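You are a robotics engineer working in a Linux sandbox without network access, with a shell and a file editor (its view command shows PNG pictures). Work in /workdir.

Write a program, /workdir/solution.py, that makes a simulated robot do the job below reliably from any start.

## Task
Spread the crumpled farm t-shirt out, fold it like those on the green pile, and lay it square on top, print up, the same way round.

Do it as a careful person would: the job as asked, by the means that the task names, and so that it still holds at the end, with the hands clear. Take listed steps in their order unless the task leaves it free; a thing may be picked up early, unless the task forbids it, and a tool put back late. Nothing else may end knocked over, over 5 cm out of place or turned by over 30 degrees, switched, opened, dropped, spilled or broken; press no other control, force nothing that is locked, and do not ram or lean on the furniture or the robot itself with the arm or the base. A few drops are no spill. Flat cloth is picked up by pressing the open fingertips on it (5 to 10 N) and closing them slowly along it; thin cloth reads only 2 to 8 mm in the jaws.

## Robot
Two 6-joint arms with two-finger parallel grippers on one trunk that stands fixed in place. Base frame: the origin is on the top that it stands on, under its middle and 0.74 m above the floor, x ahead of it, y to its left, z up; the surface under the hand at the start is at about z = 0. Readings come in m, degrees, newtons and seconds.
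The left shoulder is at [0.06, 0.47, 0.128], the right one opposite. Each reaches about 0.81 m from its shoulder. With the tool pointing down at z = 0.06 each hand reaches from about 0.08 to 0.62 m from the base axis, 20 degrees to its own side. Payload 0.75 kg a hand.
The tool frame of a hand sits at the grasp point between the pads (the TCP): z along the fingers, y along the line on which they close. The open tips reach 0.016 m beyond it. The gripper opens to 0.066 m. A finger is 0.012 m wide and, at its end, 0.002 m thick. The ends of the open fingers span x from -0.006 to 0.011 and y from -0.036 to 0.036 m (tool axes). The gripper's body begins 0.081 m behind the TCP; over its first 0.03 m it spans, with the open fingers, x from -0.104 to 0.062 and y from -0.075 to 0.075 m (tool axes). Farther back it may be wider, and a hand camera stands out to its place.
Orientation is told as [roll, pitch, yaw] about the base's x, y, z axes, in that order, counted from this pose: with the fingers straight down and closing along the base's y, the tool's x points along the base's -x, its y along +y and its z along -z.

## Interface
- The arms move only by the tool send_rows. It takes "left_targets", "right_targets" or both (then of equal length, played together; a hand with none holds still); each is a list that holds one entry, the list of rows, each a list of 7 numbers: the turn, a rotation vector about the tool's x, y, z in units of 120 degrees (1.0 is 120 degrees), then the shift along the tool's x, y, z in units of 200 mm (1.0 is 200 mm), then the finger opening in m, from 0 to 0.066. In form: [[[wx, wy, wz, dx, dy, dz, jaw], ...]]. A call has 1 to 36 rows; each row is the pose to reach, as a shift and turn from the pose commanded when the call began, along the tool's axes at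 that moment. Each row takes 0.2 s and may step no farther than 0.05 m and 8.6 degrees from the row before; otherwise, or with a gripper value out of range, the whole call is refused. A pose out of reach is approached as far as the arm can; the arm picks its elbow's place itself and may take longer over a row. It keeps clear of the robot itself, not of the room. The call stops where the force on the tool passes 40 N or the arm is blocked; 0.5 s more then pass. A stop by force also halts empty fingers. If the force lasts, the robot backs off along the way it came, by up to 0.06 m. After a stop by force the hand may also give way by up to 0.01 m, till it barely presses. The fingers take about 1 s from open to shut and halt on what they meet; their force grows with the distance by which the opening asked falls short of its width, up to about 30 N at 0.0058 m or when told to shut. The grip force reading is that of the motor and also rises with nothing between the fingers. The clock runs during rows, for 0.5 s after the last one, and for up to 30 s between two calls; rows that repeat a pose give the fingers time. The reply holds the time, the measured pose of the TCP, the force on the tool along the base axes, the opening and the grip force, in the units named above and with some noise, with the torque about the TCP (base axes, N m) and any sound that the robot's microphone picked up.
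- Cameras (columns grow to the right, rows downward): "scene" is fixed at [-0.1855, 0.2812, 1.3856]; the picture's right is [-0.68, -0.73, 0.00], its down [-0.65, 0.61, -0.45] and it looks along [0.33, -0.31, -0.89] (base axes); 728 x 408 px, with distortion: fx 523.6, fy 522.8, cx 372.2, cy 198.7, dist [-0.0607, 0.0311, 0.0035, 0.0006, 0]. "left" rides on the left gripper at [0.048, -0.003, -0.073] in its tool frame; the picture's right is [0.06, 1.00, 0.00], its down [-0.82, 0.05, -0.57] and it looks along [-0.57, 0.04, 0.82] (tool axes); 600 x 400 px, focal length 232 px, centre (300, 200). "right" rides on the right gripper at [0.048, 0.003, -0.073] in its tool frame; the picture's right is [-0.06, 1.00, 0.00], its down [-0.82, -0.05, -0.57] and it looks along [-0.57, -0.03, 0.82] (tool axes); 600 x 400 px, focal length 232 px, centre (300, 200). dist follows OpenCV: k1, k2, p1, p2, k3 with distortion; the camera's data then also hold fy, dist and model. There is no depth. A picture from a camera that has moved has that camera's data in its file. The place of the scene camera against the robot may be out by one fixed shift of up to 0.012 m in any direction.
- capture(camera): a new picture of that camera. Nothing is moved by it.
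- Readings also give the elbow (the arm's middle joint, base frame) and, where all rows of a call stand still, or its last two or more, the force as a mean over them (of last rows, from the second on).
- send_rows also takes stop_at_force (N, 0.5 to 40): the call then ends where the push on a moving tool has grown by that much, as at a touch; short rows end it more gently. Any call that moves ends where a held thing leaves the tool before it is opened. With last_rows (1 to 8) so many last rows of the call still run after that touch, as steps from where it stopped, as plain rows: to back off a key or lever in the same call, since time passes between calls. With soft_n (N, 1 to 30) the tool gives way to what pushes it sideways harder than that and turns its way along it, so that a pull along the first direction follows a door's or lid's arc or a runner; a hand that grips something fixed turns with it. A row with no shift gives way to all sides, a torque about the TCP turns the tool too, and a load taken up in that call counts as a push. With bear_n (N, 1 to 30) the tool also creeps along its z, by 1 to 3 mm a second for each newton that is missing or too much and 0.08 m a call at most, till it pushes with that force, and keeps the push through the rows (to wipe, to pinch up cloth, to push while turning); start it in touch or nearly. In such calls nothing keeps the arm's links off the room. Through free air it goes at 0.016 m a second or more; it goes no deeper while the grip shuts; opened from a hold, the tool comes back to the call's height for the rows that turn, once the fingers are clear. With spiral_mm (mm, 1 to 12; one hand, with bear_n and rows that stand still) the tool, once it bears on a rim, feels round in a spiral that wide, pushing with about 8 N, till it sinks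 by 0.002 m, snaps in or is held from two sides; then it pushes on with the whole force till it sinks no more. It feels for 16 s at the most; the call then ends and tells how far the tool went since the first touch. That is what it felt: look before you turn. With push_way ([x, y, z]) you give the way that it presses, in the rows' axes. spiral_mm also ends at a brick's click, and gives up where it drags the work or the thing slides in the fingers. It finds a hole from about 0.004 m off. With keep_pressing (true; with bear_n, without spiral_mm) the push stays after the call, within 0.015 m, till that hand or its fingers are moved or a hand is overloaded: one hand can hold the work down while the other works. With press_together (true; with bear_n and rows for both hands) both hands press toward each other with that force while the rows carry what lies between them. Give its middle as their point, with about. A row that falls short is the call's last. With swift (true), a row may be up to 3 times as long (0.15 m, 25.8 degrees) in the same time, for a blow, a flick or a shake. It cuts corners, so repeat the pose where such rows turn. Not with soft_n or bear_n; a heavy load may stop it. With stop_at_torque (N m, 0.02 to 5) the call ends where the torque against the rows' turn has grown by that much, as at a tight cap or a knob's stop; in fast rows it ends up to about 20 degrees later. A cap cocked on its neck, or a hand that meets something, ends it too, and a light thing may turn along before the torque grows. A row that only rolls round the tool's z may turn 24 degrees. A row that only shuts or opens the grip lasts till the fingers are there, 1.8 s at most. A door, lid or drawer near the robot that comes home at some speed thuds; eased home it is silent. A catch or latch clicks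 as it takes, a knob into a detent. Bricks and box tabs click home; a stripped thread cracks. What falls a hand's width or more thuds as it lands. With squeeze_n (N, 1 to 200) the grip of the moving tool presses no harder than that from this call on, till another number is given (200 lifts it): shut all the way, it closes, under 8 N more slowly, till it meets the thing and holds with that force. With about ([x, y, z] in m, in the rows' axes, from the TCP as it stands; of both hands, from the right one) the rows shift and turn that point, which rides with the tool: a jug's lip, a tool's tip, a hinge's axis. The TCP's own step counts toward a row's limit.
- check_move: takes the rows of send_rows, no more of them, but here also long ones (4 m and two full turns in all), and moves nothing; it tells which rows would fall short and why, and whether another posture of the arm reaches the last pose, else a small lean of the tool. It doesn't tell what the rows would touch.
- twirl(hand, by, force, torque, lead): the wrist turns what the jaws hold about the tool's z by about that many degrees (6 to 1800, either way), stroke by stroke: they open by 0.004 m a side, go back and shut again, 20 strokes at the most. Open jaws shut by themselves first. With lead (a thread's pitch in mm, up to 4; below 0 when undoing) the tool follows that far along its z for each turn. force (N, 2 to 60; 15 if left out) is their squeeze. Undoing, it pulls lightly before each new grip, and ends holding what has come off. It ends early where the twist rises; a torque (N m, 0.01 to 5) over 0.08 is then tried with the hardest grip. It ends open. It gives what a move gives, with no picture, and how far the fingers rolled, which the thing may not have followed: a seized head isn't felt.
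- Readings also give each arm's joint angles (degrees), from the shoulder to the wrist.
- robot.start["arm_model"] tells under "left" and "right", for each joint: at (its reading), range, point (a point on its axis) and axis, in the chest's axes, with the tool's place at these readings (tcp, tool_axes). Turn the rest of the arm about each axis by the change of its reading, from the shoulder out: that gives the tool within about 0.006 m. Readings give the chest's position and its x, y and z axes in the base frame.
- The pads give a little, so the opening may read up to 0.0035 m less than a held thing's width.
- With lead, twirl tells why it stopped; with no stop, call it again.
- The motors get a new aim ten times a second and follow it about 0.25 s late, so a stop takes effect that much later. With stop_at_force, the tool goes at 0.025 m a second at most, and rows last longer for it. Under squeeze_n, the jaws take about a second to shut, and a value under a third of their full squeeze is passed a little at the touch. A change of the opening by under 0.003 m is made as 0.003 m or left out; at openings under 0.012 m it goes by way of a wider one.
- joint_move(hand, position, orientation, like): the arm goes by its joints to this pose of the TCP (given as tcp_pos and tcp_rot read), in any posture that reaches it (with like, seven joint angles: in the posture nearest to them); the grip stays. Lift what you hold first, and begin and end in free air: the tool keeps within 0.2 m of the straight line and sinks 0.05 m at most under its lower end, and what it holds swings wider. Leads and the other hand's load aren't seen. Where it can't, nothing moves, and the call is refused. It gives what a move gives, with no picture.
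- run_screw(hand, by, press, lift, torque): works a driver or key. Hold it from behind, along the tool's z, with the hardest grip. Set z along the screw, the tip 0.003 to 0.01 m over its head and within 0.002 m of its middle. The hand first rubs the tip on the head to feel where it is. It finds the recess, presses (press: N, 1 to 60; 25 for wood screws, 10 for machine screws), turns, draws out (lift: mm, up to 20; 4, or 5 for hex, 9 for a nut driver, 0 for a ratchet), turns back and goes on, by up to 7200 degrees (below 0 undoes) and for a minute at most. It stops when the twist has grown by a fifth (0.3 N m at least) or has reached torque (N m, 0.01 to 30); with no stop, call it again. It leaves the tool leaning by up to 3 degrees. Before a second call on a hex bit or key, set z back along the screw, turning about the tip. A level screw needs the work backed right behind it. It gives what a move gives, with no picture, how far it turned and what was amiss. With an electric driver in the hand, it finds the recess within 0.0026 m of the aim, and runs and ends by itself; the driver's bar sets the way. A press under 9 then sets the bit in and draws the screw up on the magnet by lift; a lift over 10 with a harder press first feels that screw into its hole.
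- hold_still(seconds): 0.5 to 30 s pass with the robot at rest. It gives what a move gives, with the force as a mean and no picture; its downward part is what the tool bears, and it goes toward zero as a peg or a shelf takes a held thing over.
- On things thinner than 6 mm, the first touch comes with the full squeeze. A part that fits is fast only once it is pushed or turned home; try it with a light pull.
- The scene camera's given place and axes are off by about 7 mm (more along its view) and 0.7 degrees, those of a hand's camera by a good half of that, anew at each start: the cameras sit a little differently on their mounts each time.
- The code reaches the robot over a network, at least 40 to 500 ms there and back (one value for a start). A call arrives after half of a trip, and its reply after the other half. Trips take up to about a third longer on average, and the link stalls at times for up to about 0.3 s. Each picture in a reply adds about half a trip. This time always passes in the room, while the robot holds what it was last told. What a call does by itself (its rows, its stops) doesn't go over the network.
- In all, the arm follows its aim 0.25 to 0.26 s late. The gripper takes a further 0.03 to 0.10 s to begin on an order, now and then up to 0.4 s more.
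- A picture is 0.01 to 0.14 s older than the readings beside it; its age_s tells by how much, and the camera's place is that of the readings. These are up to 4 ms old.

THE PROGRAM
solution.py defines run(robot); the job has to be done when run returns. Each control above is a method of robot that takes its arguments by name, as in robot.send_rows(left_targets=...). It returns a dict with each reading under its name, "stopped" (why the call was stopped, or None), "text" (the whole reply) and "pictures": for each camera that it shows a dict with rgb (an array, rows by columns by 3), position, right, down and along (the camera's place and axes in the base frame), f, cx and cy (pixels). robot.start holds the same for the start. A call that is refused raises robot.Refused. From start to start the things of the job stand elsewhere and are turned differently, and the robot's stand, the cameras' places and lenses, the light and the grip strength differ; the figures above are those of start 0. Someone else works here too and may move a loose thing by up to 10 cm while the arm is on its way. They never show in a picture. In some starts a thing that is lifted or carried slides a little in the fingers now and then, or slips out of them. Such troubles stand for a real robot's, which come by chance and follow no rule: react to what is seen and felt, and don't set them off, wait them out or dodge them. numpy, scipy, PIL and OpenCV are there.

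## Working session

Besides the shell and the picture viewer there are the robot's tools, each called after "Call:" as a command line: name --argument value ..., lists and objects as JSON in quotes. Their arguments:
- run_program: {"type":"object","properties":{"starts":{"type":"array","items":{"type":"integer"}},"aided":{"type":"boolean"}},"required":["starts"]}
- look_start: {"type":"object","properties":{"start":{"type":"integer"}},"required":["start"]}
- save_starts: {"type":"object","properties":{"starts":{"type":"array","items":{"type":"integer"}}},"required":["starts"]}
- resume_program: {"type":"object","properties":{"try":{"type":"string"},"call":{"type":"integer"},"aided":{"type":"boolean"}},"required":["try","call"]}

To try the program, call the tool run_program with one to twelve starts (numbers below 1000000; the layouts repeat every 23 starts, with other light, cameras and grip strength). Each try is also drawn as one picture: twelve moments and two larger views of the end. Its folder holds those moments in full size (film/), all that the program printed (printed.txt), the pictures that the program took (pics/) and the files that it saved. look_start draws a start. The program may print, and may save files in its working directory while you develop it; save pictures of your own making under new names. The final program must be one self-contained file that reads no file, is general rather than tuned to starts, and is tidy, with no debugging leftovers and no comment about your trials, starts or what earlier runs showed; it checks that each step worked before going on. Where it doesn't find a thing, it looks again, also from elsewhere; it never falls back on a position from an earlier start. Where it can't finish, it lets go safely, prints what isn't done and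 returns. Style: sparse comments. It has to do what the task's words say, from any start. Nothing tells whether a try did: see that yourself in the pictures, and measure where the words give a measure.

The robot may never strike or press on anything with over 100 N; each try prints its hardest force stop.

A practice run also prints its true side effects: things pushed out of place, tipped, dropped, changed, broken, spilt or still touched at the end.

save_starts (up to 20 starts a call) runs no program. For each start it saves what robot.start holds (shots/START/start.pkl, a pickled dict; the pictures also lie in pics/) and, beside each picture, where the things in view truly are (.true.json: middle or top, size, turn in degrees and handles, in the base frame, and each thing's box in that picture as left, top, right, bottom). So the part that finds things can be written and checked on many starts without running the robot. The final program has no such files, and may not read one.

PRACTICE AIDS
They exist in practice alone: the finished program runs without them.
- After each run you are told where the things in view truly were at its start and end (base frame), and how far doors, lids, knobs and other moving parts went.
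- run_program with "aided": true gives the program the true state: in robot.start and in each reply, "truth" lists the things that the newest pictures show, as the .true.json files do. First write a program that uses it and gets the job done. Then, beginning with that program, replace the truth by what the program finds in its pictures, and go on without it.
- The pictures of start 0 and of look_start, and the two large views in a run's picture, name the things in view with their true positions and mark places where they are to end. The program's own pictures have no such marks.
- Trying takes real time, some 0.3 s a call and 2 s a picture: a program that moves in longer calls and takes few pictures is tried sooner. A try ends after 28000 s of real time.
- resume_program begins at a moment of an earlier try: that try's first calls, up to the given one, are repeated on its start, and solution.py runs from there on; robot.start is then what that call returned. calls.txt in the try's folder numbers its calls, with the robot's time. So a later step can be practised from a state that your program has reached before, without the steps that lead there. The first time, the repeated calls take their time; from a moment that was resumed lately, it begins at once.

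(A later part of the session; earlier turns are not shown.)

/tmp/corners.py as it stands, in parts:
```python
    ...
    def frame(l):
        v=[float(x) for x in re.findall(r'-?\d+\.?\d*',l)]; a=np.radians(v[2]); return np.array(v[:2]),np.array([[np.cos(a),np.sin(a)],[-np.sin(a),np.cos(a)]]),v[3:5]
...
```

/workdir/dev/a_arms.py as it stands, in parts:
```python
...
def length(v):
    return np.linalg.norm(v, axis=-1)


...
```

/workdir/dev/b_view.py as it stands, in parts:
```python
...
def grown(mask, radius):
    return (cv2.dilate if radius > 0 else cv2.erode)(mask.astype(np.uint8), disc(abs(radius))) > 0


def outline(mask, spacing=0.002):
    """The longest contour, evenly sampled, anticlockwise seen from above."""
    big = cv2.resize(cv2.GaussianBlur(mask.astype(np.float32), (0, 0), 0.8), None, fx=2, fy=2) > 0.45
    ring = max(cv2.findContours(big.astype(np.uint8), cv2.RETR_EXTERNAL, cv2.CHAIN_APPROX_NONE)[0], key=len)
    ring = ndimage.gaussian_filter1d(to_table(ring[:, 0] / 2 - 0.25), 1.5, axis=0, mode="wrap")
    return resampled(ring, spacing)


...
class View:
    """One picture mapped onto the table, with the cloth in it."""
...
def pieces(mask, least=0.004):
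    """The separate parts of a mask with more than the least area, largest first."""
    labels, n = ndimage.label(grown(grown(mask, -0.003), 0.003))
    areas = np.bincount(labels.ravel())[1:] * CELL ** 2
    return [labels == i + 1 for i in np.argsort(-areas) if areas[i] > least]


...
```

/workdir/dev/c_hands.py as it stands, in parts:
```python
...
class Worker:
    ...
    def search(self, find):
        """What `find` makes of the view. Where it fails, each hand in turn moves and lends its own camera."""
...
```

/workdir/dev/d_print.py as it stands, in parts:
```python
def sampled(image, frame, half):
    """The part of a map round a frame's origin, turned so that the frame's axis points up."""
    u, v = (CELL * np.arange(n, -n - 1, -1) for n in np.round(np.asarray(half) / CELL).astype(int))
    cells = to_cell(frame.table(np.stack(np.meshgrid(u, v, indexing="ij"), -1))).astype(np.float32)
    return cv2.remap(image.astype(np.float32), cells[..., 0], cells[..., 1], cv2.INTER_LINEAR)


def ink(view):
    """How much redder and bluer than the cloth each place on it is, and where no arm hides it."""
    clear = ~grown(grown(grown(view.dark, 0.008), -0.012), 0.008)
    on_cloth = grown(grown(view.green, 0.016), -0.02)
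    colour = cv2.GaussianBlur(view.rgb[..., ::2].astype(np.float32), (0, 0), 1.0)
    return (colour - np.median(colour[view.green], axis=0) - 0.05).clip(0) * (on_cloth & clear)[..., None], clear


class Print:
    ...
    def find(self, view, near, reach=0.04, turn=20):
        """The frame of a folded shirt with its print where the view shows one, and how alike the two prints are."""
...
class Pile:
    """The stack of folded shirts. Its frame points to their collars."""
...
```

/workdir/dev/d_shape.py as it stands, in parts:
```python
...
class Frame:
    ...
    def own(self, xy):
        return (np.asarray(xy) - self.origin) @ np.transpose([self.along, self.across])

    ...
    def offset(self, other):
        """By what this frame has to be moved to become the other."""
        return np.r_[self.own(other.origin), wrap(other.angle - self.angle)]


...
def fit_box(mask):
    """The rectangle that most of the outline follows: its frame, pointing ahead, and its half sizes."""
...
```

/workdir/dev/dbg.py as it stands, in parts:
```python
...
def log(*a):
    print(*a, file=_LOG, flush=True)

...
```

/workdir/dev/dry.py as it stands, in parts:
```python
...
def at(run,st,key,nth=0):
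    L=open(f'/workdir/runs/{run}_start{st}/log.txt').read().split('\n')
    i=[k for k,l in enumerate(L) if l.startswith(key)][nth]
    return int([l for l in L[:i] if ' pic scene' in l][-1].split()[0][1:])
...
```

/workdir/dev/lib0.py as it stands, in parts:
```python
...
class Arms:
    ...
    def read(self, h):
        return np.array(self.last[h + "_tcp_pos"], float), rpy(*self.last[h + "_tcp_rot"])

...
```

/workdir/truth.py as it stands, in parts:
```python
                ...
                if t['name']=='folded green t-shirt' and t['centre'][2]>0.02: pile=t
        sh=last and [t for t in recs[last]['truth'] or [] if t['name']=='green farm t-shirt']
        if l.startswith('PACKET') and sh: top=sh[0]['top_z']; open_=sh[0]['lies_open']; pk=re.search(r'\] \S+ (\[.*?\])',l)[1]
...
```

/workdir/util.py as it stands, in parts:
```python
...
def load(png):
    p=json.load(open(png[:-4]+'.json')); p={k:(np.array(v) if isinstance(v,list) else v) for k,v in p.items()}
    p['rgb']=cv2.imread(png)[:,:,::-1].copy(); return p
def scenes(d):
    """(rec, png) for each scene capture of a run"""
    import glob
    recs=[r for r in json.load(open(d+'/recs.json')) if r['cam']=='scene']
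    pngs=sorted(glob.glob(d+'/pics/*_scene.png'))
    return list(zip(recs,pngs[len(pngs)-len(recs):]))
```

View /workdir/v/a.jpg

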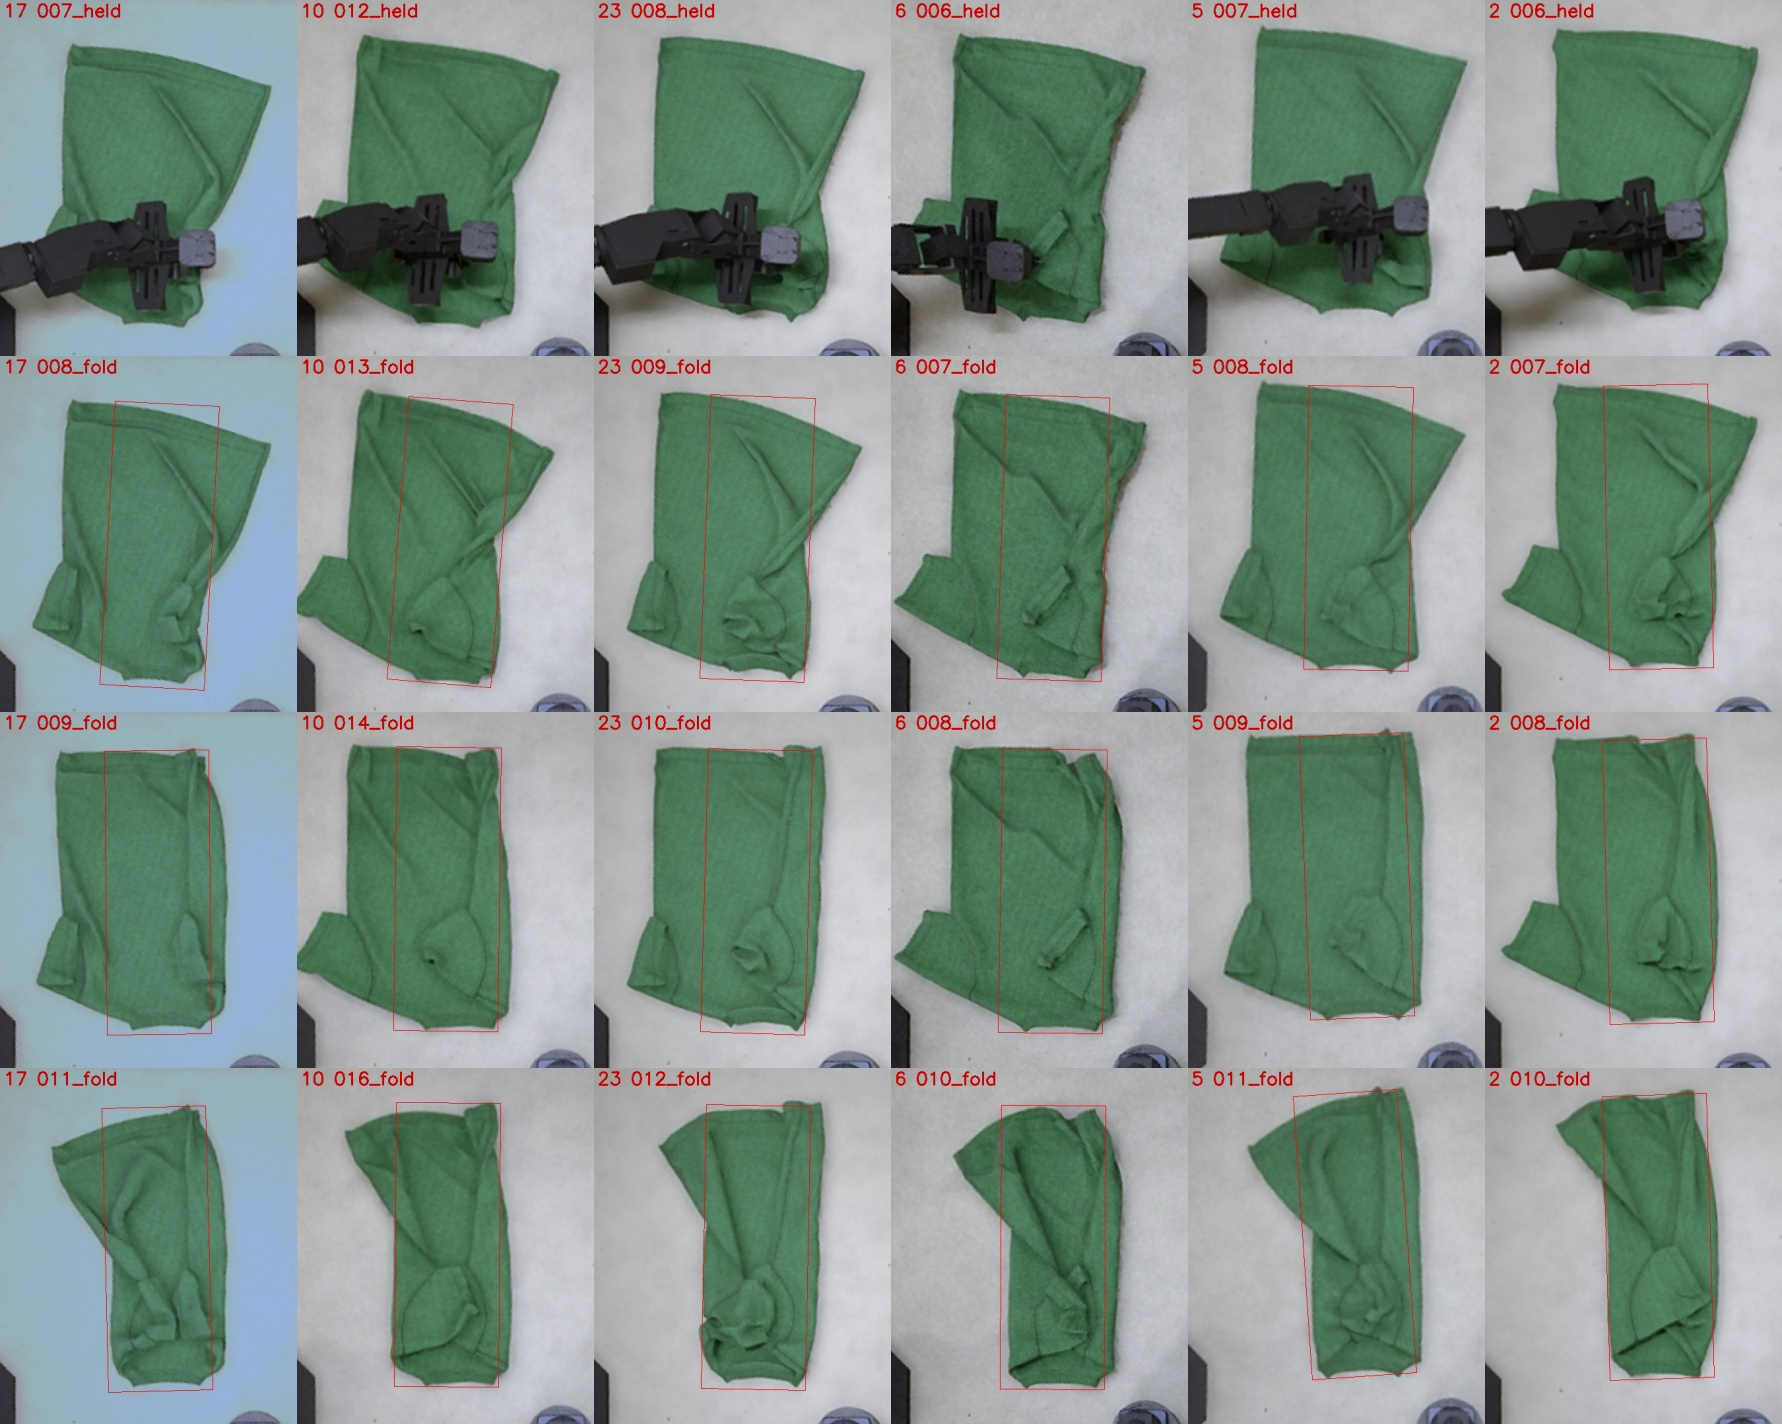

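```bash
cd /workdir; cat util.py | head -40; ls runs/021_start9/pics | head -8; ls runs/021_start9/pics | wc -l; cat dev/fake.py dev/dry.py; cat /tmp/t4.py
```

```text
import pickle, json, numpy as np, cv2
def project(p, P):
    P=np.asarray(P,float); d=P-np.asarray(p['position'])
    z=d@np.asarray(p['along']); x=d@np.asarray(p['right'])/z; y=d@np.asarray(p['down'])/z
    if 'dist' in p:
        k1,k2,p1,p2,k3=p['dist']; r=x*x+y*y; g=1+k1*r+k2*r*r+k3*r**3
        x,y=x*g+2*p1*x*y+p2*(r+2*x*x), y*g+p1*(r+2*y*y)+2*p2*x*y
    return np.stack([p['f']*x+p['cx'],p.get('fy',p['f'])*y+p['cy']],-1)
def top(p,z=0,x0=-0.15,x1=0.7,y0=-0.7,y1=0.7,res=0.001,grid=True):
    xs=np.arange(x1,x0,-res); ys=np.arange(y1,y0,-res)
    X,Y=np.meshgrid(xs,ys,indexing='ij')
    uv=project(p,np.stack([X,Y,np.full_like(X,z)],-1)).astype(np.float32)
    im=cv2.remap(p['rgb'][:,:,::-1].copy(),uv[...,0],uv[...,1],cv2.INTER_CUBIC)
    if grid:
        for x in np.arange(np.ceil(x0*10)/10,x1,0.1):
            r=int((x1-x)/res); im[min(r,len(im)-1),::4]=(255,0,0); cv2.putText(im,f'{x:.1f}',(0,r),0,0.45,(0,255,255),1)
        for y in np.arange(np.ceil(y0*10)/10,y1,0.1):
            c=int((y1-y)/res); im[::4,min(c,im.shape[1]-1)]=(255,0,0); cv2.putText(im,f'{y:.1f}',(c,12),0,0.45,(0,255,255),1)
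    return im
def load(png):
    p=json.load(open(png[:-4]+'.json')); p={k:(np.array(v) if isinstance(v,list) else v) for k,v in p.items()}
    p['rgb']=cv2.imread(png)[:,:,::-1].copy(); return p
def scenes(d):
    """(rec, png) for each scene capture of a run"""
    import glob
    recs=[r for r in json.load(open(d+'/recs.json')) if r['cam']=='scene']
    pngs=sorted(glob.glob(d+'/pics/*_scene.png'))
    return list(zip(recs,pngs[len(pngs)-len(recs):]))
000_left.json
000_left.png
000_right.json
000_right.png
000_scene.json
000_scene.png
002_scene.json
002_scene.png
164
# kinematic dry run: checks row limits and clearances, replays start pictures
import sys, os, pickle, numpy as np
sys.path.insert(0,'/workdir'); os.makedirs('/tmp/t',exist_ok=True); os.chdir('/tmp/t')
import solution as S
from scipy.spatial.transform import Rotation as Rot
class Fake:
    class Refused(Exception): pass
    def __init__(s,st,pics=None):
        import json
        s.start=pickle.load(open(f'/workdir/shots/{st}/start.pkl','rb')); s.start['truth']=json.load(open(f'/workdir/shots/{st}/pics/000_scene.true.json'))['things']
        s.r=dict(s.start); s.pics=pics or []; s.cur=s.start['pictures']['scene']; s.wall=0.6+[t for t in s.start['truth'] if t['name'].startswith('folded')][0]['centre'][0]-0.153
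        s.P={h:(np.array(s.r[h+'_tcp_pos']),Rot.from_euler('xyz',s.r[h+'_tcp_rot'],degrees=True).as_matrix()@S.FINGERS_DOWN) for h in S.HANDS}
    def capture(s,camera):
        if camera=='scene' and s.pics: s.cur=s.pics.pop(0)
        if camera=='scene': return {'pictures':{camera:s.cur}}
        p,R=s.P[camera]; import cv2
        pic=dict(position=p+R@[0.048,0,-0.073],right=R@[0,1.,0],down=R@[-0.82,0,-0.57],along=R@[-0.57,0,0.82],f=232.,cx=300.,cy=200.)
        u,v=np.meshgrid(np.arange(600),np.arange(400)); d=pic['along']+((u-300)/232)[...,None]*pic['right']+((v-200)/232)[...,None]*pic['down']
        P=pic['position']+d*((0.004-pic['position'][2])/np.minimum(d[...,2],-1e-3))[...,None]; uv=S.project(s.cur,P).clip(-9,9999).astype(np.float32)
        pic['rgb']=cv2.remap(s.cur['rgb'],uv[...,0],uv[...,1],1); return {'pictures':{camera:pic}}
    def par(s,h):
        a=S.Arms.__new__(S.Arms); a.now={h+'_tcp_pos':s.P[h][0],h+'_tcp_rot':Rot.from_matrix(s.P[h][1]@S.FINGERS_DOWN).as_euler('xyz',degrees=True),h+'_grip_width':0}
        return a.measured(h)
    def hold_still(s,seconds): return s.r
    def send_rows(s,**k):
        hs=[h for h in S.HANDS if h+'_targets' in k]; n=len(k[hs[0]+'_targets'][0]); assert n<=36
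        P0=dict(s.P); worst=(9,); f=3 if k.get('swift') else 1; s.r=dict(s.r)
        for i in range(n):
            for h in hs:
                row=np.array(k[h+'_targets'][0][i]); p=P0[h][0]+P0[h][1]@row[3:6]*0.2; R=P0[h][1]@Rot.from_rotvec(row[:3]*np.radians(120)).as_matrix()
                assert np.linalg.norm(p-s.P[h][0])<=0.05*f and np.degrees(Rot.from_matrix(s.P[h][1].T@R).magnitude())<=8.6*f,(i,h)
                s.P[h]=(p,R); s.r[h+'_grip_width']=max(row[6],0.005); s.r[h+'_grasp_force']=25
            for h in hs: worst=min(worst,(round(float(S.clearance(h,s.par(h),s.wall,s.par(S.OTHER[h]))),3),h,i,s.par(h).round(2).tolist()))
        for h in hs:
            s.r[h+'_tcp_pos']=s.P[h][0].round(4).tolist(); s.r[h+'_tcp_rot']=Rot.from_matrix(s.P[h][1]@S.FINGERS_DOWN).as_euler('xyz',degrees=True).round(1).tolist()
        s.r['clock']=round(s.r['clock']+0.2*n+0.8,1)
        if worst[0]<0.006 or os.environ.get('V'): print('t',s.r['clock'],'rows',n,'tight',worst)
        s.r['stopped']=None
        return s.r
import sys,glob; sys.path.insert(0,'/workdir/dev'); sys.path.insert(0,'/workdir')
from fake import *
import util,time
def pics(d):
    return {r['n']:util.load(p) for r,p in util.scenes('/workdir/runs/'+d)}
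def at(run,st,key,nth=0):
    L=open(f'/workdir/runs/{run}_start{st}/log.txt').read().split('\n')
    i=[k for k,l in enumerate(L) if l.startswith(key)][nth]
    return int([l for l in L[:i] if ' pic scene' in l][-1].split()[0][1:])
def setup(run,st):
    global P,f,W
    P=pics(f'{run}_start{st}')
    f=Fake(st); f.cur=P[min(P)]
    W=S.Worker(f); W.park(); W.look(); W.pile=W.search(S.Pile)
    return P,f,W
def stage(name,pic,fn):
    f.cur=pic; t=time.time(); c=f.r['clock']; print('==',name); S.log('==',name); r=None
    W.shift={h:np.zeros(2) for h in S.HANDS}
    try: r=fn()
    except S.Trouble as e: print('TROUBLE',e); W.give_up()
    print('   cpu',round(time.time()-t,1),'robot',round(f.r['clock']-c,1)); return r
import sys; sys.path.insert(0,'/workdir/dev')
from dry import *
for run,st in (('020',8),('020',18),('020',7),('020',22)):
    P,f,W=setup(run,st)
    for a,sw in ((0.035,True),(0.09,False)):
        S.V.update(swift=sw,aside=a)
        def tr():
            p=S.Packet(W); print(p.faults); S.carry_to_pile(W,p); f.cur=P[at(run,st,'DONE')]; print(S.faults_on_pile(W,p))
        stage(f'carry {st} {a}',P[at(run,st,'PACKET')],tr)
    def re():
        m=W.shirt(); fr,fit=S.fit_flat(m); pl=S.steps_from_flat(m,fr,fit,False,0); print(pl and pl[0][0][0].__name__)
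        if pl: pl[0][0][0](W,*pl[0][0][1:])
    stage('relay',P[at(run,st,'   FLAT')],re)
```

```bash
cd /workdir; cat > /tmp/t9.py <<'E'
import sys; sys.path.insert(0,'/workdir/dev')
from dry import *
import cv2,re,pickle
out=[]
for d in sorted(glob.glob('/workdir/runs/02[01]_start*'),key=lambda d:(d[-12:].split('_')[0][-3:],int(d.split('start')[1]))):
    run,st=re.search(r'(\d+)_start(\d+)',d).groups()
    n=sum(l.startswith('DONE') for l in open(d+'/log.txt'))
    if not n: continue
    sc={r['n']:(r,p) for r,p in util.scenes(d)}
    first=util.load(sc[min(sc)][1])
    for k in range(n):
        r,p=sc[at(run,st,'DONE',k)]; r2,p2=sc[at(run,st,'PACKET',k)]
        out.append(dict(name=f'{run}/{st}{"ab"[k]}',first=first,done=util.load(p),packet=util.load(p2),truth=r['truth'],ptruth=r2['truth']))
pickle.dump(out,open('/tmp/finals.pkl','wb')); print(len(out))
E
python /tmp/t9.py
cat > /tmp/t10.py <<'E'
import sys; sys.path.insert(0,'/workdir/dev')
from fake import *
import cv2
from scipy import ndimage
F=pickle.load(open('/tmp/finals.pkl','rb')); ims=[]
def creases(view,frame):
    g=np.log(view.rgb[...,1].clip(0.02)).astype(np.float32)
    plain=(view.green&~S.grown(S.ink(view)[0].sum(-1)>0.02,0.005)&S.grown(view.cloth,-0.008)).astype(np.float32)
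    def blur(s): return cv2.GaussianBlur(g*plain,(0,0),s)/cv2.GaussianBlur(plain,(0,0),s).clip(1e-3)
    d=(blur(1.5)-blur(7))*plain
    uv=frame.own(S.GRID); zone=(plain>0)&(abs(uv[...,1])<0.07)&(uv[...,0]>-0.095)&(uv[...,0]<0.05)
    return d,zone
for f in F:
    pile=S.Pile(S.View(f['first'])); pic=f['done']
    res=[(z,)+pile.print.find(S.View(pic,z),pile.frame,0.04,16) for z in (0.07,)]
    z,seen,like=res[0]
    v=S.View(pic,0.058); m=S.pieces(v.cloth&(S.length(S.GRID-pile.frame.origin)<0.22))[0]
    box,half=S.fit_box(m); uv=box.own(S.outline(m)); beyond=np.r_[uv[:,1].max(),-uv[:,1].min(),-uv[:,0].min(),uv[:,0].max()]-half[[1,1,0,0]]
    d,zone=creases(S.View(pic,0.07),pile.frame); d0,z0=creases(S.View(f['first'],0.042),pile.frame)
    top=[t for t in f['truth'] if t['name']=='green farm t-shirt'][0]['top_z']
    print(f['name'],'like',round(float(like),2),pile.frame.offset(seen).round(3),'box',pile.frame.offset(box).round(3),(2*half).round(3),'beyond',(1000*beyond).round(),'crease %.3f %.3f base %.3f'%(d[zone].std(),np.percentile(-d[zone],98),d0[z0].std()),top)
    im=S.sampled(v.rgb,pile.frame,(0.145,0.135)); im=cv2.resize((im[...,::-1]*215).clip(0,255).astype(np.uint8),None,fx=2,fy=2,interpolation=cv2.INTER_CUBIC)
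    c=np.array(im.shape[1::-1])/2; cv2.rectangle(im,tuple((c-[94.5,114.5]).astype(int).tolist()),tuple((c+[94.5,114.5]).astype(int).tolist()),(0,0,255),1)
    cv2.putText(im,f"{f['name']} L{like:.2f} C{1000*d[zone].std():.0f}",(3,14),0,0.5,(0,0,0),1); ims.append(im)
while len(ims)%7: ims.append(ims[0]*0)
cv2.imwrite('/workdir/v/a.jpg',np.vstack([np.hstack(ims[i:i+7]) for i in range(0,len(ims),7)]))
E
python /tmp/t10.py
```

```text
26
020/1a like 0.88 [ -0.017  -0.014 -16.   ] box [-0.007 -0.001 -5.613] [0.213 0.198] beyond [ 5.  4.  2. 11.] crease 0.037 0.093 base 0.021 0.091
020/7a like 0.9 [ 0.005 -0.013 -6.   ] box [-0.004  0.002  1.963] [0.223 0.197] beyond [20.  3.  3. 10.] crease 0.020 0.042 base 0.020 0.083
020/8a like 0.92 [-0.002  0.    -8.   ] box [-0.001 -0.001 -0.044] [0.222 0.2  ] beyond [14.  4.  2.  7.] crease 0.031 0.081 base 0.021 0.088
020/11a like 0.94 [  0.007  -0.001 -11.   ] box [ 0.003  0.001 -1.685] [0.219 0.177] beyond [21.  2.  2.  9.] crease 0.032 0.073 base 0.020 0.088
020/14a like 0.93 [ -0.005  -0.009 -10.   ] box [-0.005 -0.008 -1.127] [0.221 0.198] beyond [21.  5.  3.  9.] crease 0.031 0.062 base 0.026 0.085
020/16a like 0.89 [  0.006  -0.014 -12.   ] box [-0.008  0.001  1.109] [0.241 0.192] beyond [ 9.  6.  5. 12.] crease 0.033 0.078 base 0.022 0.096
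020/18a like 0.89 [  0.013   0.004 -15.   ] box [ 0.001  0.008 -2.891] [0.225 0.179] beyond [ 5.  5. 12.  9.] crease 0.040 0.106 base 0.021 0.092
020/19a like 0.68 [  0.014  -0.003 -11.   ] box [-0.002  0.019  4.881] [0.229 0.208] beyond [17.  4.  5. 12.] crease 0.053 0.126 base 0.020 0.092
020/20a like 0.95 [ 0.005  0.004 -7.   ] box [-0.001  0.01  -1.547] [0.223 0.191] beyond [2. 4. 2. 9.] crease 0.022 0.043 base 0.022 0.081
020/21a like 0.92 [ 0.002 -0.002 -5.   ] box [-0.001  0.01  -1.955] [0.223 0.183] beyond [ 4. 13.  2.  7.] crease 0.033 0.060 base 0.022 0.083
020/22a like 0.94 [-0.004  0.003 -5.   ] box [-0.003 -0.    -1.48 ] [0.224 0.212] beyond [25.  3.  3.  5.] crease 0.025 0.045 base 0.021 0.082
021/0a like 0.93 [ 0.004 -0.013 -8.   ] box [-0.    -0.002  0.596] [0.224 0.204] beyond [3. 6. 3. 9.] crease 0.029 0.031 base 0.021 0.089
021/2a like 0.93 [ 0.011 -0.01  -4.   ] box [ 0.003 -0.     1.252] [0.232 0.19 ] beyond [2. 4. 3. 7.] crease 0.033 0.062 base 0.022 0.09
021/2b like 0.83 [ 0.006  0.003 -4.   ] box [-0.003  0.004  0.321] [0.233 0.184] beyond [14.  6.  4.  8.] crease 0.034 0.095 base 0.022 0.086
021/3a like 0.89 [-0.006  0.012  0.   ] box [-0.002  0.004  0.141] [0.216 0.187] beyond [ 2. 12.  3.  7.] crease 0.029 0.078 base 0.019 0.091
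021/4a like 0.92 [ 0.001 -0.017 -4.   ] box [-0.002 -0.004  2.592] [0.227 0.201] beyond [6. 4. 3. 5.] crease 0.027 0.064 base 0.021 0.085
021/4b like 0.93 [-0.007 -0.014  3.   ] box [-0.006 -0.006  1.489] [0.222 0.202] beyond [ 2. 10.  3.  7.] crease 0.027 0.064 base 0.021 0.083
021/5a like 0.94 [ 0.012  0.002 -6.   ] box [-0.001 -0.001 -2.426] [0.225 0.193] beyond [5. 5. 3. 8.] crease 0.027 0.063 base 0.022 0.078
021/6a like 0.92 [ 0.006  0.011 -8.   ] box [-0.002 -0.007  1.188] [0.222 0.195] beyond [ 5.  5.  3. 11.] crease 0.037 0.066 base 0.022 0.084
021/9a like 0.91 [-0.001 -0.01  -8.   ] box [-0.002 -0.001 -1.593] [0.224 0.201] beyond [3. 5. 2. 7.] crease 0.031 0.066 base 0.021 0.081
021/9b like 0.92 [-0.002 -0.001 -5.   ] box [-0.005  0.006 -3.152] [0.22  0.195] beyond [4. 4. 2. 8.] crease 0.049 0.068 base 0.021 0.083
021/10a like 0.93 [-0.006 -0.004  0.   ] box [-0.004 -0.009  1.429] [0.214 0.221] beyond [15.  3.  2.  7.] crease 0.024 0.053 base 0.022 0.079
021/13a like 0.92 [ 0.008  0.001 -4.   ] box [-0.001  0.001  0.078] [0.224 0.176] beyond [1. 2. 2. 7.] crease 0.031 0.052 base 0.019 0.086
021/15a like 0.78 [ 0.02  -0.006 -7.   ] box [ 0.003 -0.001  0.098] [0.238 0.196] beyond [3. 3. 3. 7.] crease 0.045 0.091 base 0.023 0.098
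021/15b like 0.91 [  0.003  -0.009 -11.   ] box [-0.006 -0.003  1.327] [0.23  0.203] beyond [ 6.  6.  4. 12.] crease 0.034 0.074 base 0.023 0.087
021/23a like 0.87 [ 0.005 -0.004  7.   ] box [ 0.001 -0.01   0.625] [0.218 0.2  ] beyond [ 5. 19.  3. 15.] crease 0.048 0.120 base 0.020 0.083
```

View /workdir/v/a.jpg

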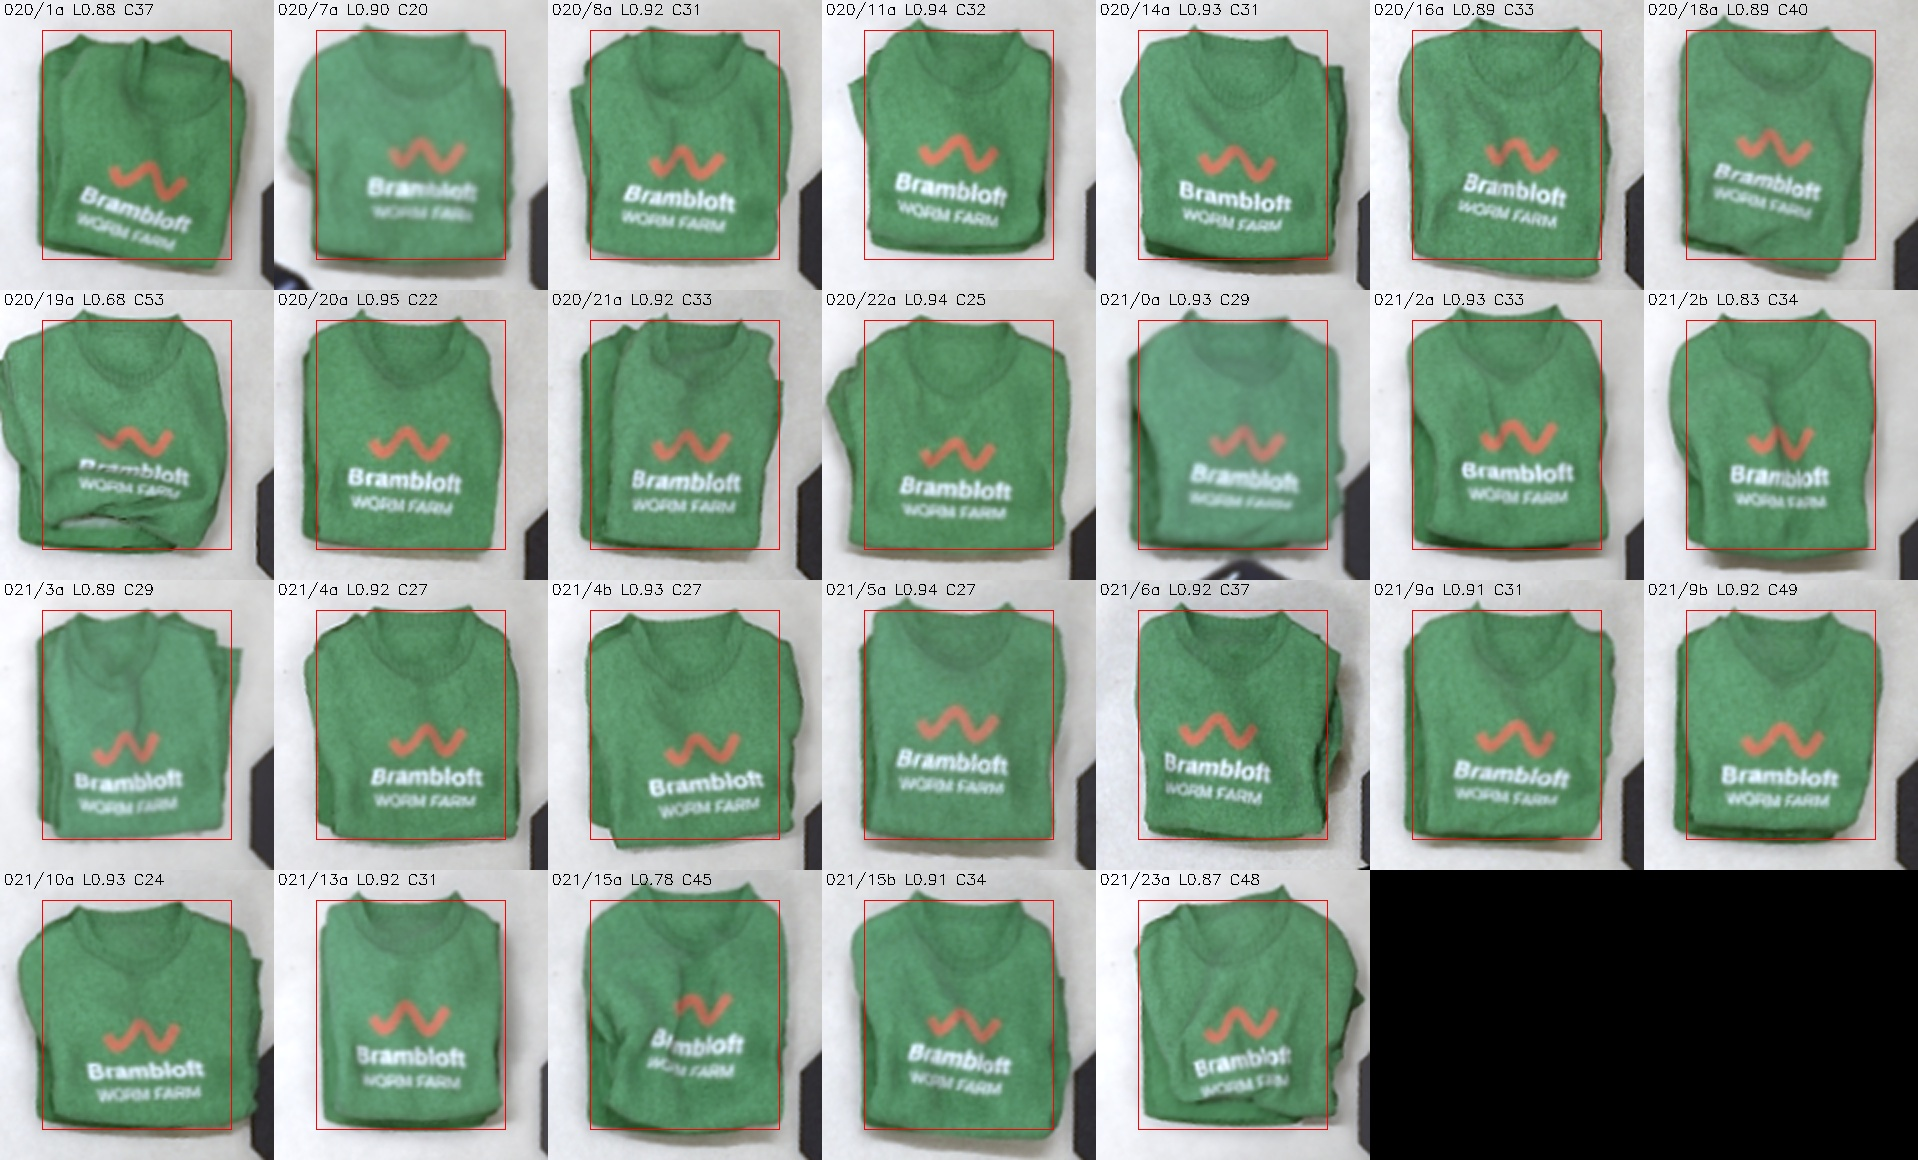

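```bash
cd /workdir; python - <<'E'
import cv2,glob,numpy as np
ims=[]
for s in (2,4,9,13):
    L=open(f'runs/021_start{s}/log.txt').read().split('\n')
    i=[k for k,l in enumerate(L) if l.startswith('PACKET')][0]
    pics=sorted(glob.glob(f'runs/021_start{s}/pics/*_right.png'))
    nr=sum(' pic right' in l for l in L[:i]); nl=sum(' pic left' in l for l in L[:i])
    picl=sorted(glob.glob(f'runs/021_start{s}/pics/*_left.png'))
    ims.append(np.vstack([cv2.imread(pics[nr+1]),cv2.imread(picl[nl+1])]))
im=np.hstack(ims); cv2.imwrite('v/a.jpg',cv2.resize(im,None,fx=0.75,fy=0.75))
E
```

```text
(no output)
```

View /workdir/v/a.jpg

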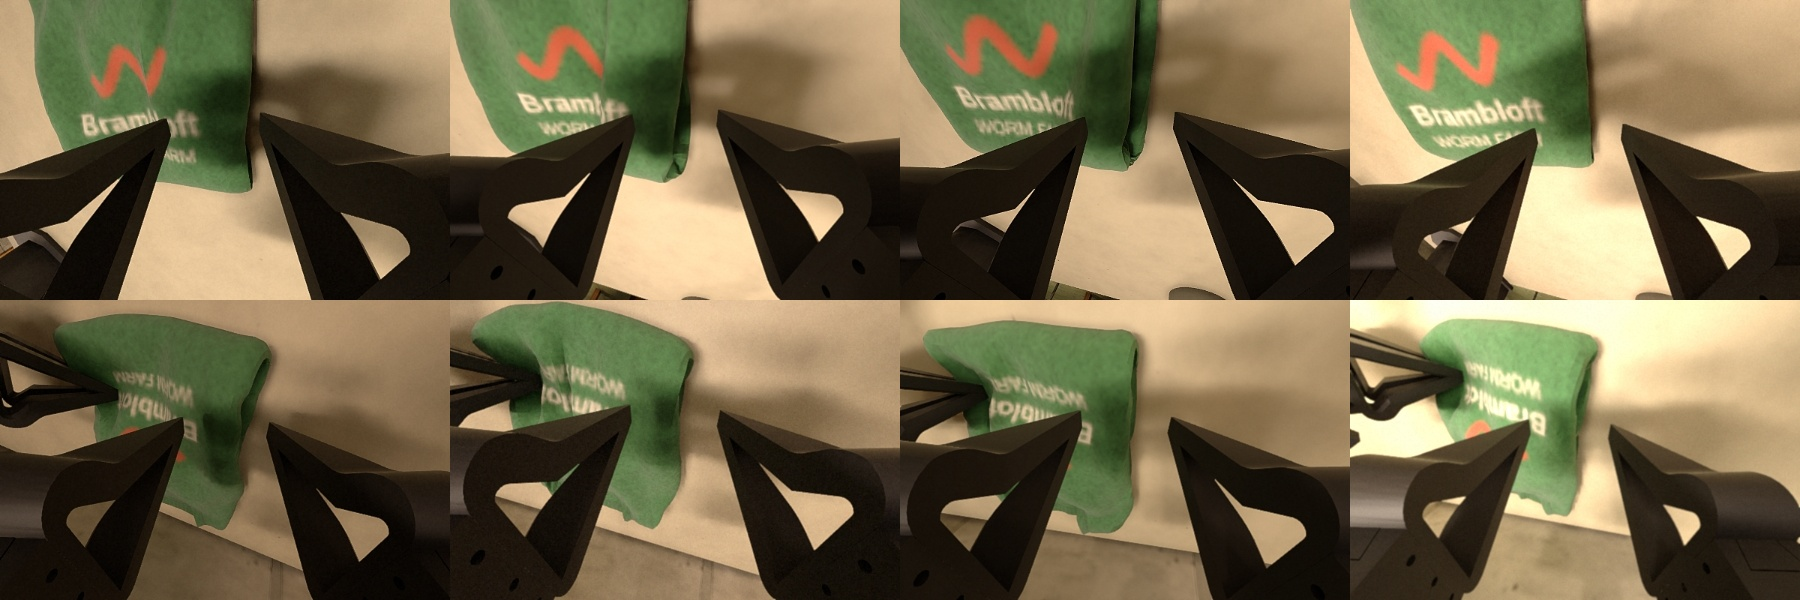

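```bash
cd /workdir; python - <<'E'
import glob,re,numpy as np,collections
W=[]
for f in glob.glob('runs/02[01]_start*/log.txt'):
    L=open(f).read().split('\n')
    for i,l in enumerate(L):
        if 'squeeze_n' in l and 'squeeze_n' not in L[i+1]:
            m=re.search(r'w=(\S+) g=(\S+)',l)
            if m: W.append((float(m[1]),float(m[2]),'MISSED' in L[i+1],f[5:16],l.split()[0]))
W.sort(); print(len(W)); print([w for w in W if w[0]<0.0012])
print(np.histogram([w[0] for w in W],bins=np.arange(0,0.0101,0.001))[0])
E
grep -B9 -A7 'MISSED 0.0003' runs/021_start0/log.txt | cut -c1-220 | head -40
```

```text
591
[(0.0, 0.8, True, '021_start23', '#288'), (0.0, 1.0, True, '021_start6/', '#213'), (0.0, 1.2, True, '020_start21', '#56'), (0.0, 1.7, True, '021_start0/', '#271'), (0.0, 20.5, True, '021_start13', '#148'), (0.0, 22.3, True, '021_start17', '#254'), (0.0, 23.4, True, '021_start0/', '#170'), (0.0, 26.0, True, '020_start20', '#57'), (0.0003, 0.7, True, '021_start0/', '#101'), (0.0003, 29.7, True, '021_start0/', '#40'), (0.0004, 29.7, True, '021_start0/', '#44'), (0.0007, 23.3, False, '020_start7/', '#95'), (0.0011, 32.8, False, '021_start6/', '#185')]
[ 12  34 195 218  56  20  29  11  11   1]
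#36 pic scene t=None ([[0.466, 0.331, 0.002], [0.289, 0.126, 0.014], [0.478, -0.124, 0.023], [0.224, 0.262, 0.006]], [0.27, 0.008, 0.002], 0.6, 0.033)
state 0.59 211 0.89 [ True False  True  True] 0 0
err [0.058 0.027 0.011 0.041] False
   grip right [0.474, -0.096, 0.018, -20.499, 7.577, -14.092, 0.0] 0.022
#37 send_rows t=78.7 wall=548 stop=None [] | r p=[0.4634, -0.116, 0.0551] r=[16.1, -18.0, -22.4] F=[-3.5, -3.5, 0.8] w=0.0462 g=0.1 
#38 pic right t=None ([[0.466, 0.331, 0.002], [0.289, 0.126, 0.014], [0.478, -0.124, 0.023], [0.224, 0.262, 0.006]], [0.27, 0.008, 0.002], 0.6, 0.033)
   sight right [-0.008 -0.018] [ 0.02  -0.006] 0.91 715.0
#39 send_rows t=80.3 wall=552 stop=None [] | r p=[0.4865, -0.1187, 0.0185] r=[-1.1, -16.1, -20.0] F=[-0.4, -1.2, 0.7] w=0.0462 g=0.1 
#40 send_rows t=83.3 wall=569 stop=None ['bear_n', 'squeeze_n', 'push_way'] | r p=[0.4868, -0.1113, 0.0163] r=[0.2, -16.8, -20.1] F=[-2.0, -0.6, 8.1] w=0.0003 g=29.7 
   MISSED 0.0003
#41 send_rows t=85.0 wall=582 stop=None [] | r p=[0.4817, -0.1207, 0.0328] r=[-2.8, -15.6, -19.9] F=[1.9, 2.0, -2.2] w=0.0447 g=0.1 
#42 pic right t=None ([[0.466, 0.331, 0.002], [0.289, 0.126, 0.014], [0.48, -0.118, 0.025], [0.224, 0.262, 0.006]], [0.27, 0.008, 0.002], 0.6, 0.034)
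   sight right [ 0.012 -0.024] [0.002 0.008] 0.9 446.0
#43 send_rows t=86.2 wall=588 stop=None [] | r p=[0.4848, -0.1094, 0.0176] r=[-0.7, -16.3, -20.5] F=[-1.2, -1.2, 4.8] w=0.0442 g=0.0 
#44 send_rows t=89.2 wall=603 stop=None ['bear_n', 'squeeze_n', 'push_way'] | r p=[0.4851, -0.1018, 0.0165] r=[0.8, -16.8, -20.2] F=[1.5, 2.7, 8.6] w=0.0004 g=29.7 
   MISSED 0.0004
#45 send_rows t=90.9 wall=615 stop=None [] | r p=[0.482, -0.1126, 0.0324] r=[-2.9, -15.5, -19.8] F=[0.0, 0.5, -2.6] w=0.0454 g=0.0 
--
#97 pic scene t=None ([[0.233, -0.063, 0.002], [0.189, 0.249, 0.002], [0.48, 0.353, 0.011], [0.474, -0.134, 0.01]], [0.407, 0.108, 0.006], 0.69, 0.033)
state 0.63 212 0.95 [ True  True  True  True] 0 0
err [0.022 0.004 0.02  0.016] True
   grip right [0.252, -0.038, 0.018, 188.278, 0.0, 0.0, 0.0] 0.085
#98 send_rows t=193.5 wall=1229 stop=None [] | r p=[0.2462, -0.0577, 0.0534] r=[0.4, 0.5, -172.4] F=[0.6, 0.5, 1.7] w=0.037 g=0.1 
#99 pic right t=None ([[0.233, -0.063, 0.002], [0.189, 0.249, 0.002], [0.48, 0.353, 0.011], [0.474, -0.134, 0.01]], [0.407, 0.108, 0.006], 0.69, 0.033)
   sight right [-0.008 -0.018] [ 0.004 -0.016] 0.98 971.0
#100 send_rows t=194.8 wall=1233 stop=None [] | r p=[0.2444, -0.0684, 0.0198] r=[-0.1, 0.8, -171.7] F=[0.4, -0.1, 10.3] w=0.0367 g=0.0 
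#101 send_rows t=198.0 wall=1253 stop=None ['bear_n', 'squeeze_n', 'push_way'] | r p=[0.2455, -0.0564, 0.0197] r=[0.5, 0.5, -171.7] F=[-1.7, -6.1, 6.8] w=0.0003 g=0.7 
   MISSED 0.0003
#102 send_rows t=199.8 wall=1260 stop=None [] | r p=[0.2445, -0.0723, 0.0483] r=[1.6, -0.1, -171.7] F=[0.8, 5.3, -0.8] w=0.0379 g=0.0 
#103 pic right t=None ([[0.234, -0.07, 0.002], [0.19, 0.247, 0.007], [0.479, 0.352, 0.011], [0.474, -0.134, 0.01]], [0.407, 0.108, 0.006], 0.69, 0.033)
   sight right [-0.004 -0.034] [ 0.002 -0.004] 0.97 776.0
#104 send_rows t=201.0 wall=1264 stop=None [] | r p=[0.2509, -0.0705, 0.0209] r=[0.6, 0.5, -171.8] F=[0.3, 1.1, 2.8] w=0.0379 g=0.0 
#105 send_rows t=204.2 wall=1292 stop=None ['bear_n', 'squeeze_n', 'push_way'] | r p=[0.2528, -0.0557, 0.0197] r=[0.3, 0.6, -171.6] F=[-0.9, -5.4, 6.8] w=0.0037 g=8.0 
#106 send_rows t=205.8 wall=1307 stop=None ['squeeze_n'] | r p=[0.2528, -0.0554, 0.0197] r=[0.4, 0.8, -171.6] F=[-1.9, -3.6, 7.5] w=0.0032 g=16.3 
#107 send_rows t=206.8 wall=1317 stop=None ['squeeze_n'] | r p=[0.2528, -0.0553, 0.0197] r=[0.7, 0.6, -171.6] F=[-1.6, -4.6, 8.4] w=0.0029 g=30.5 
```

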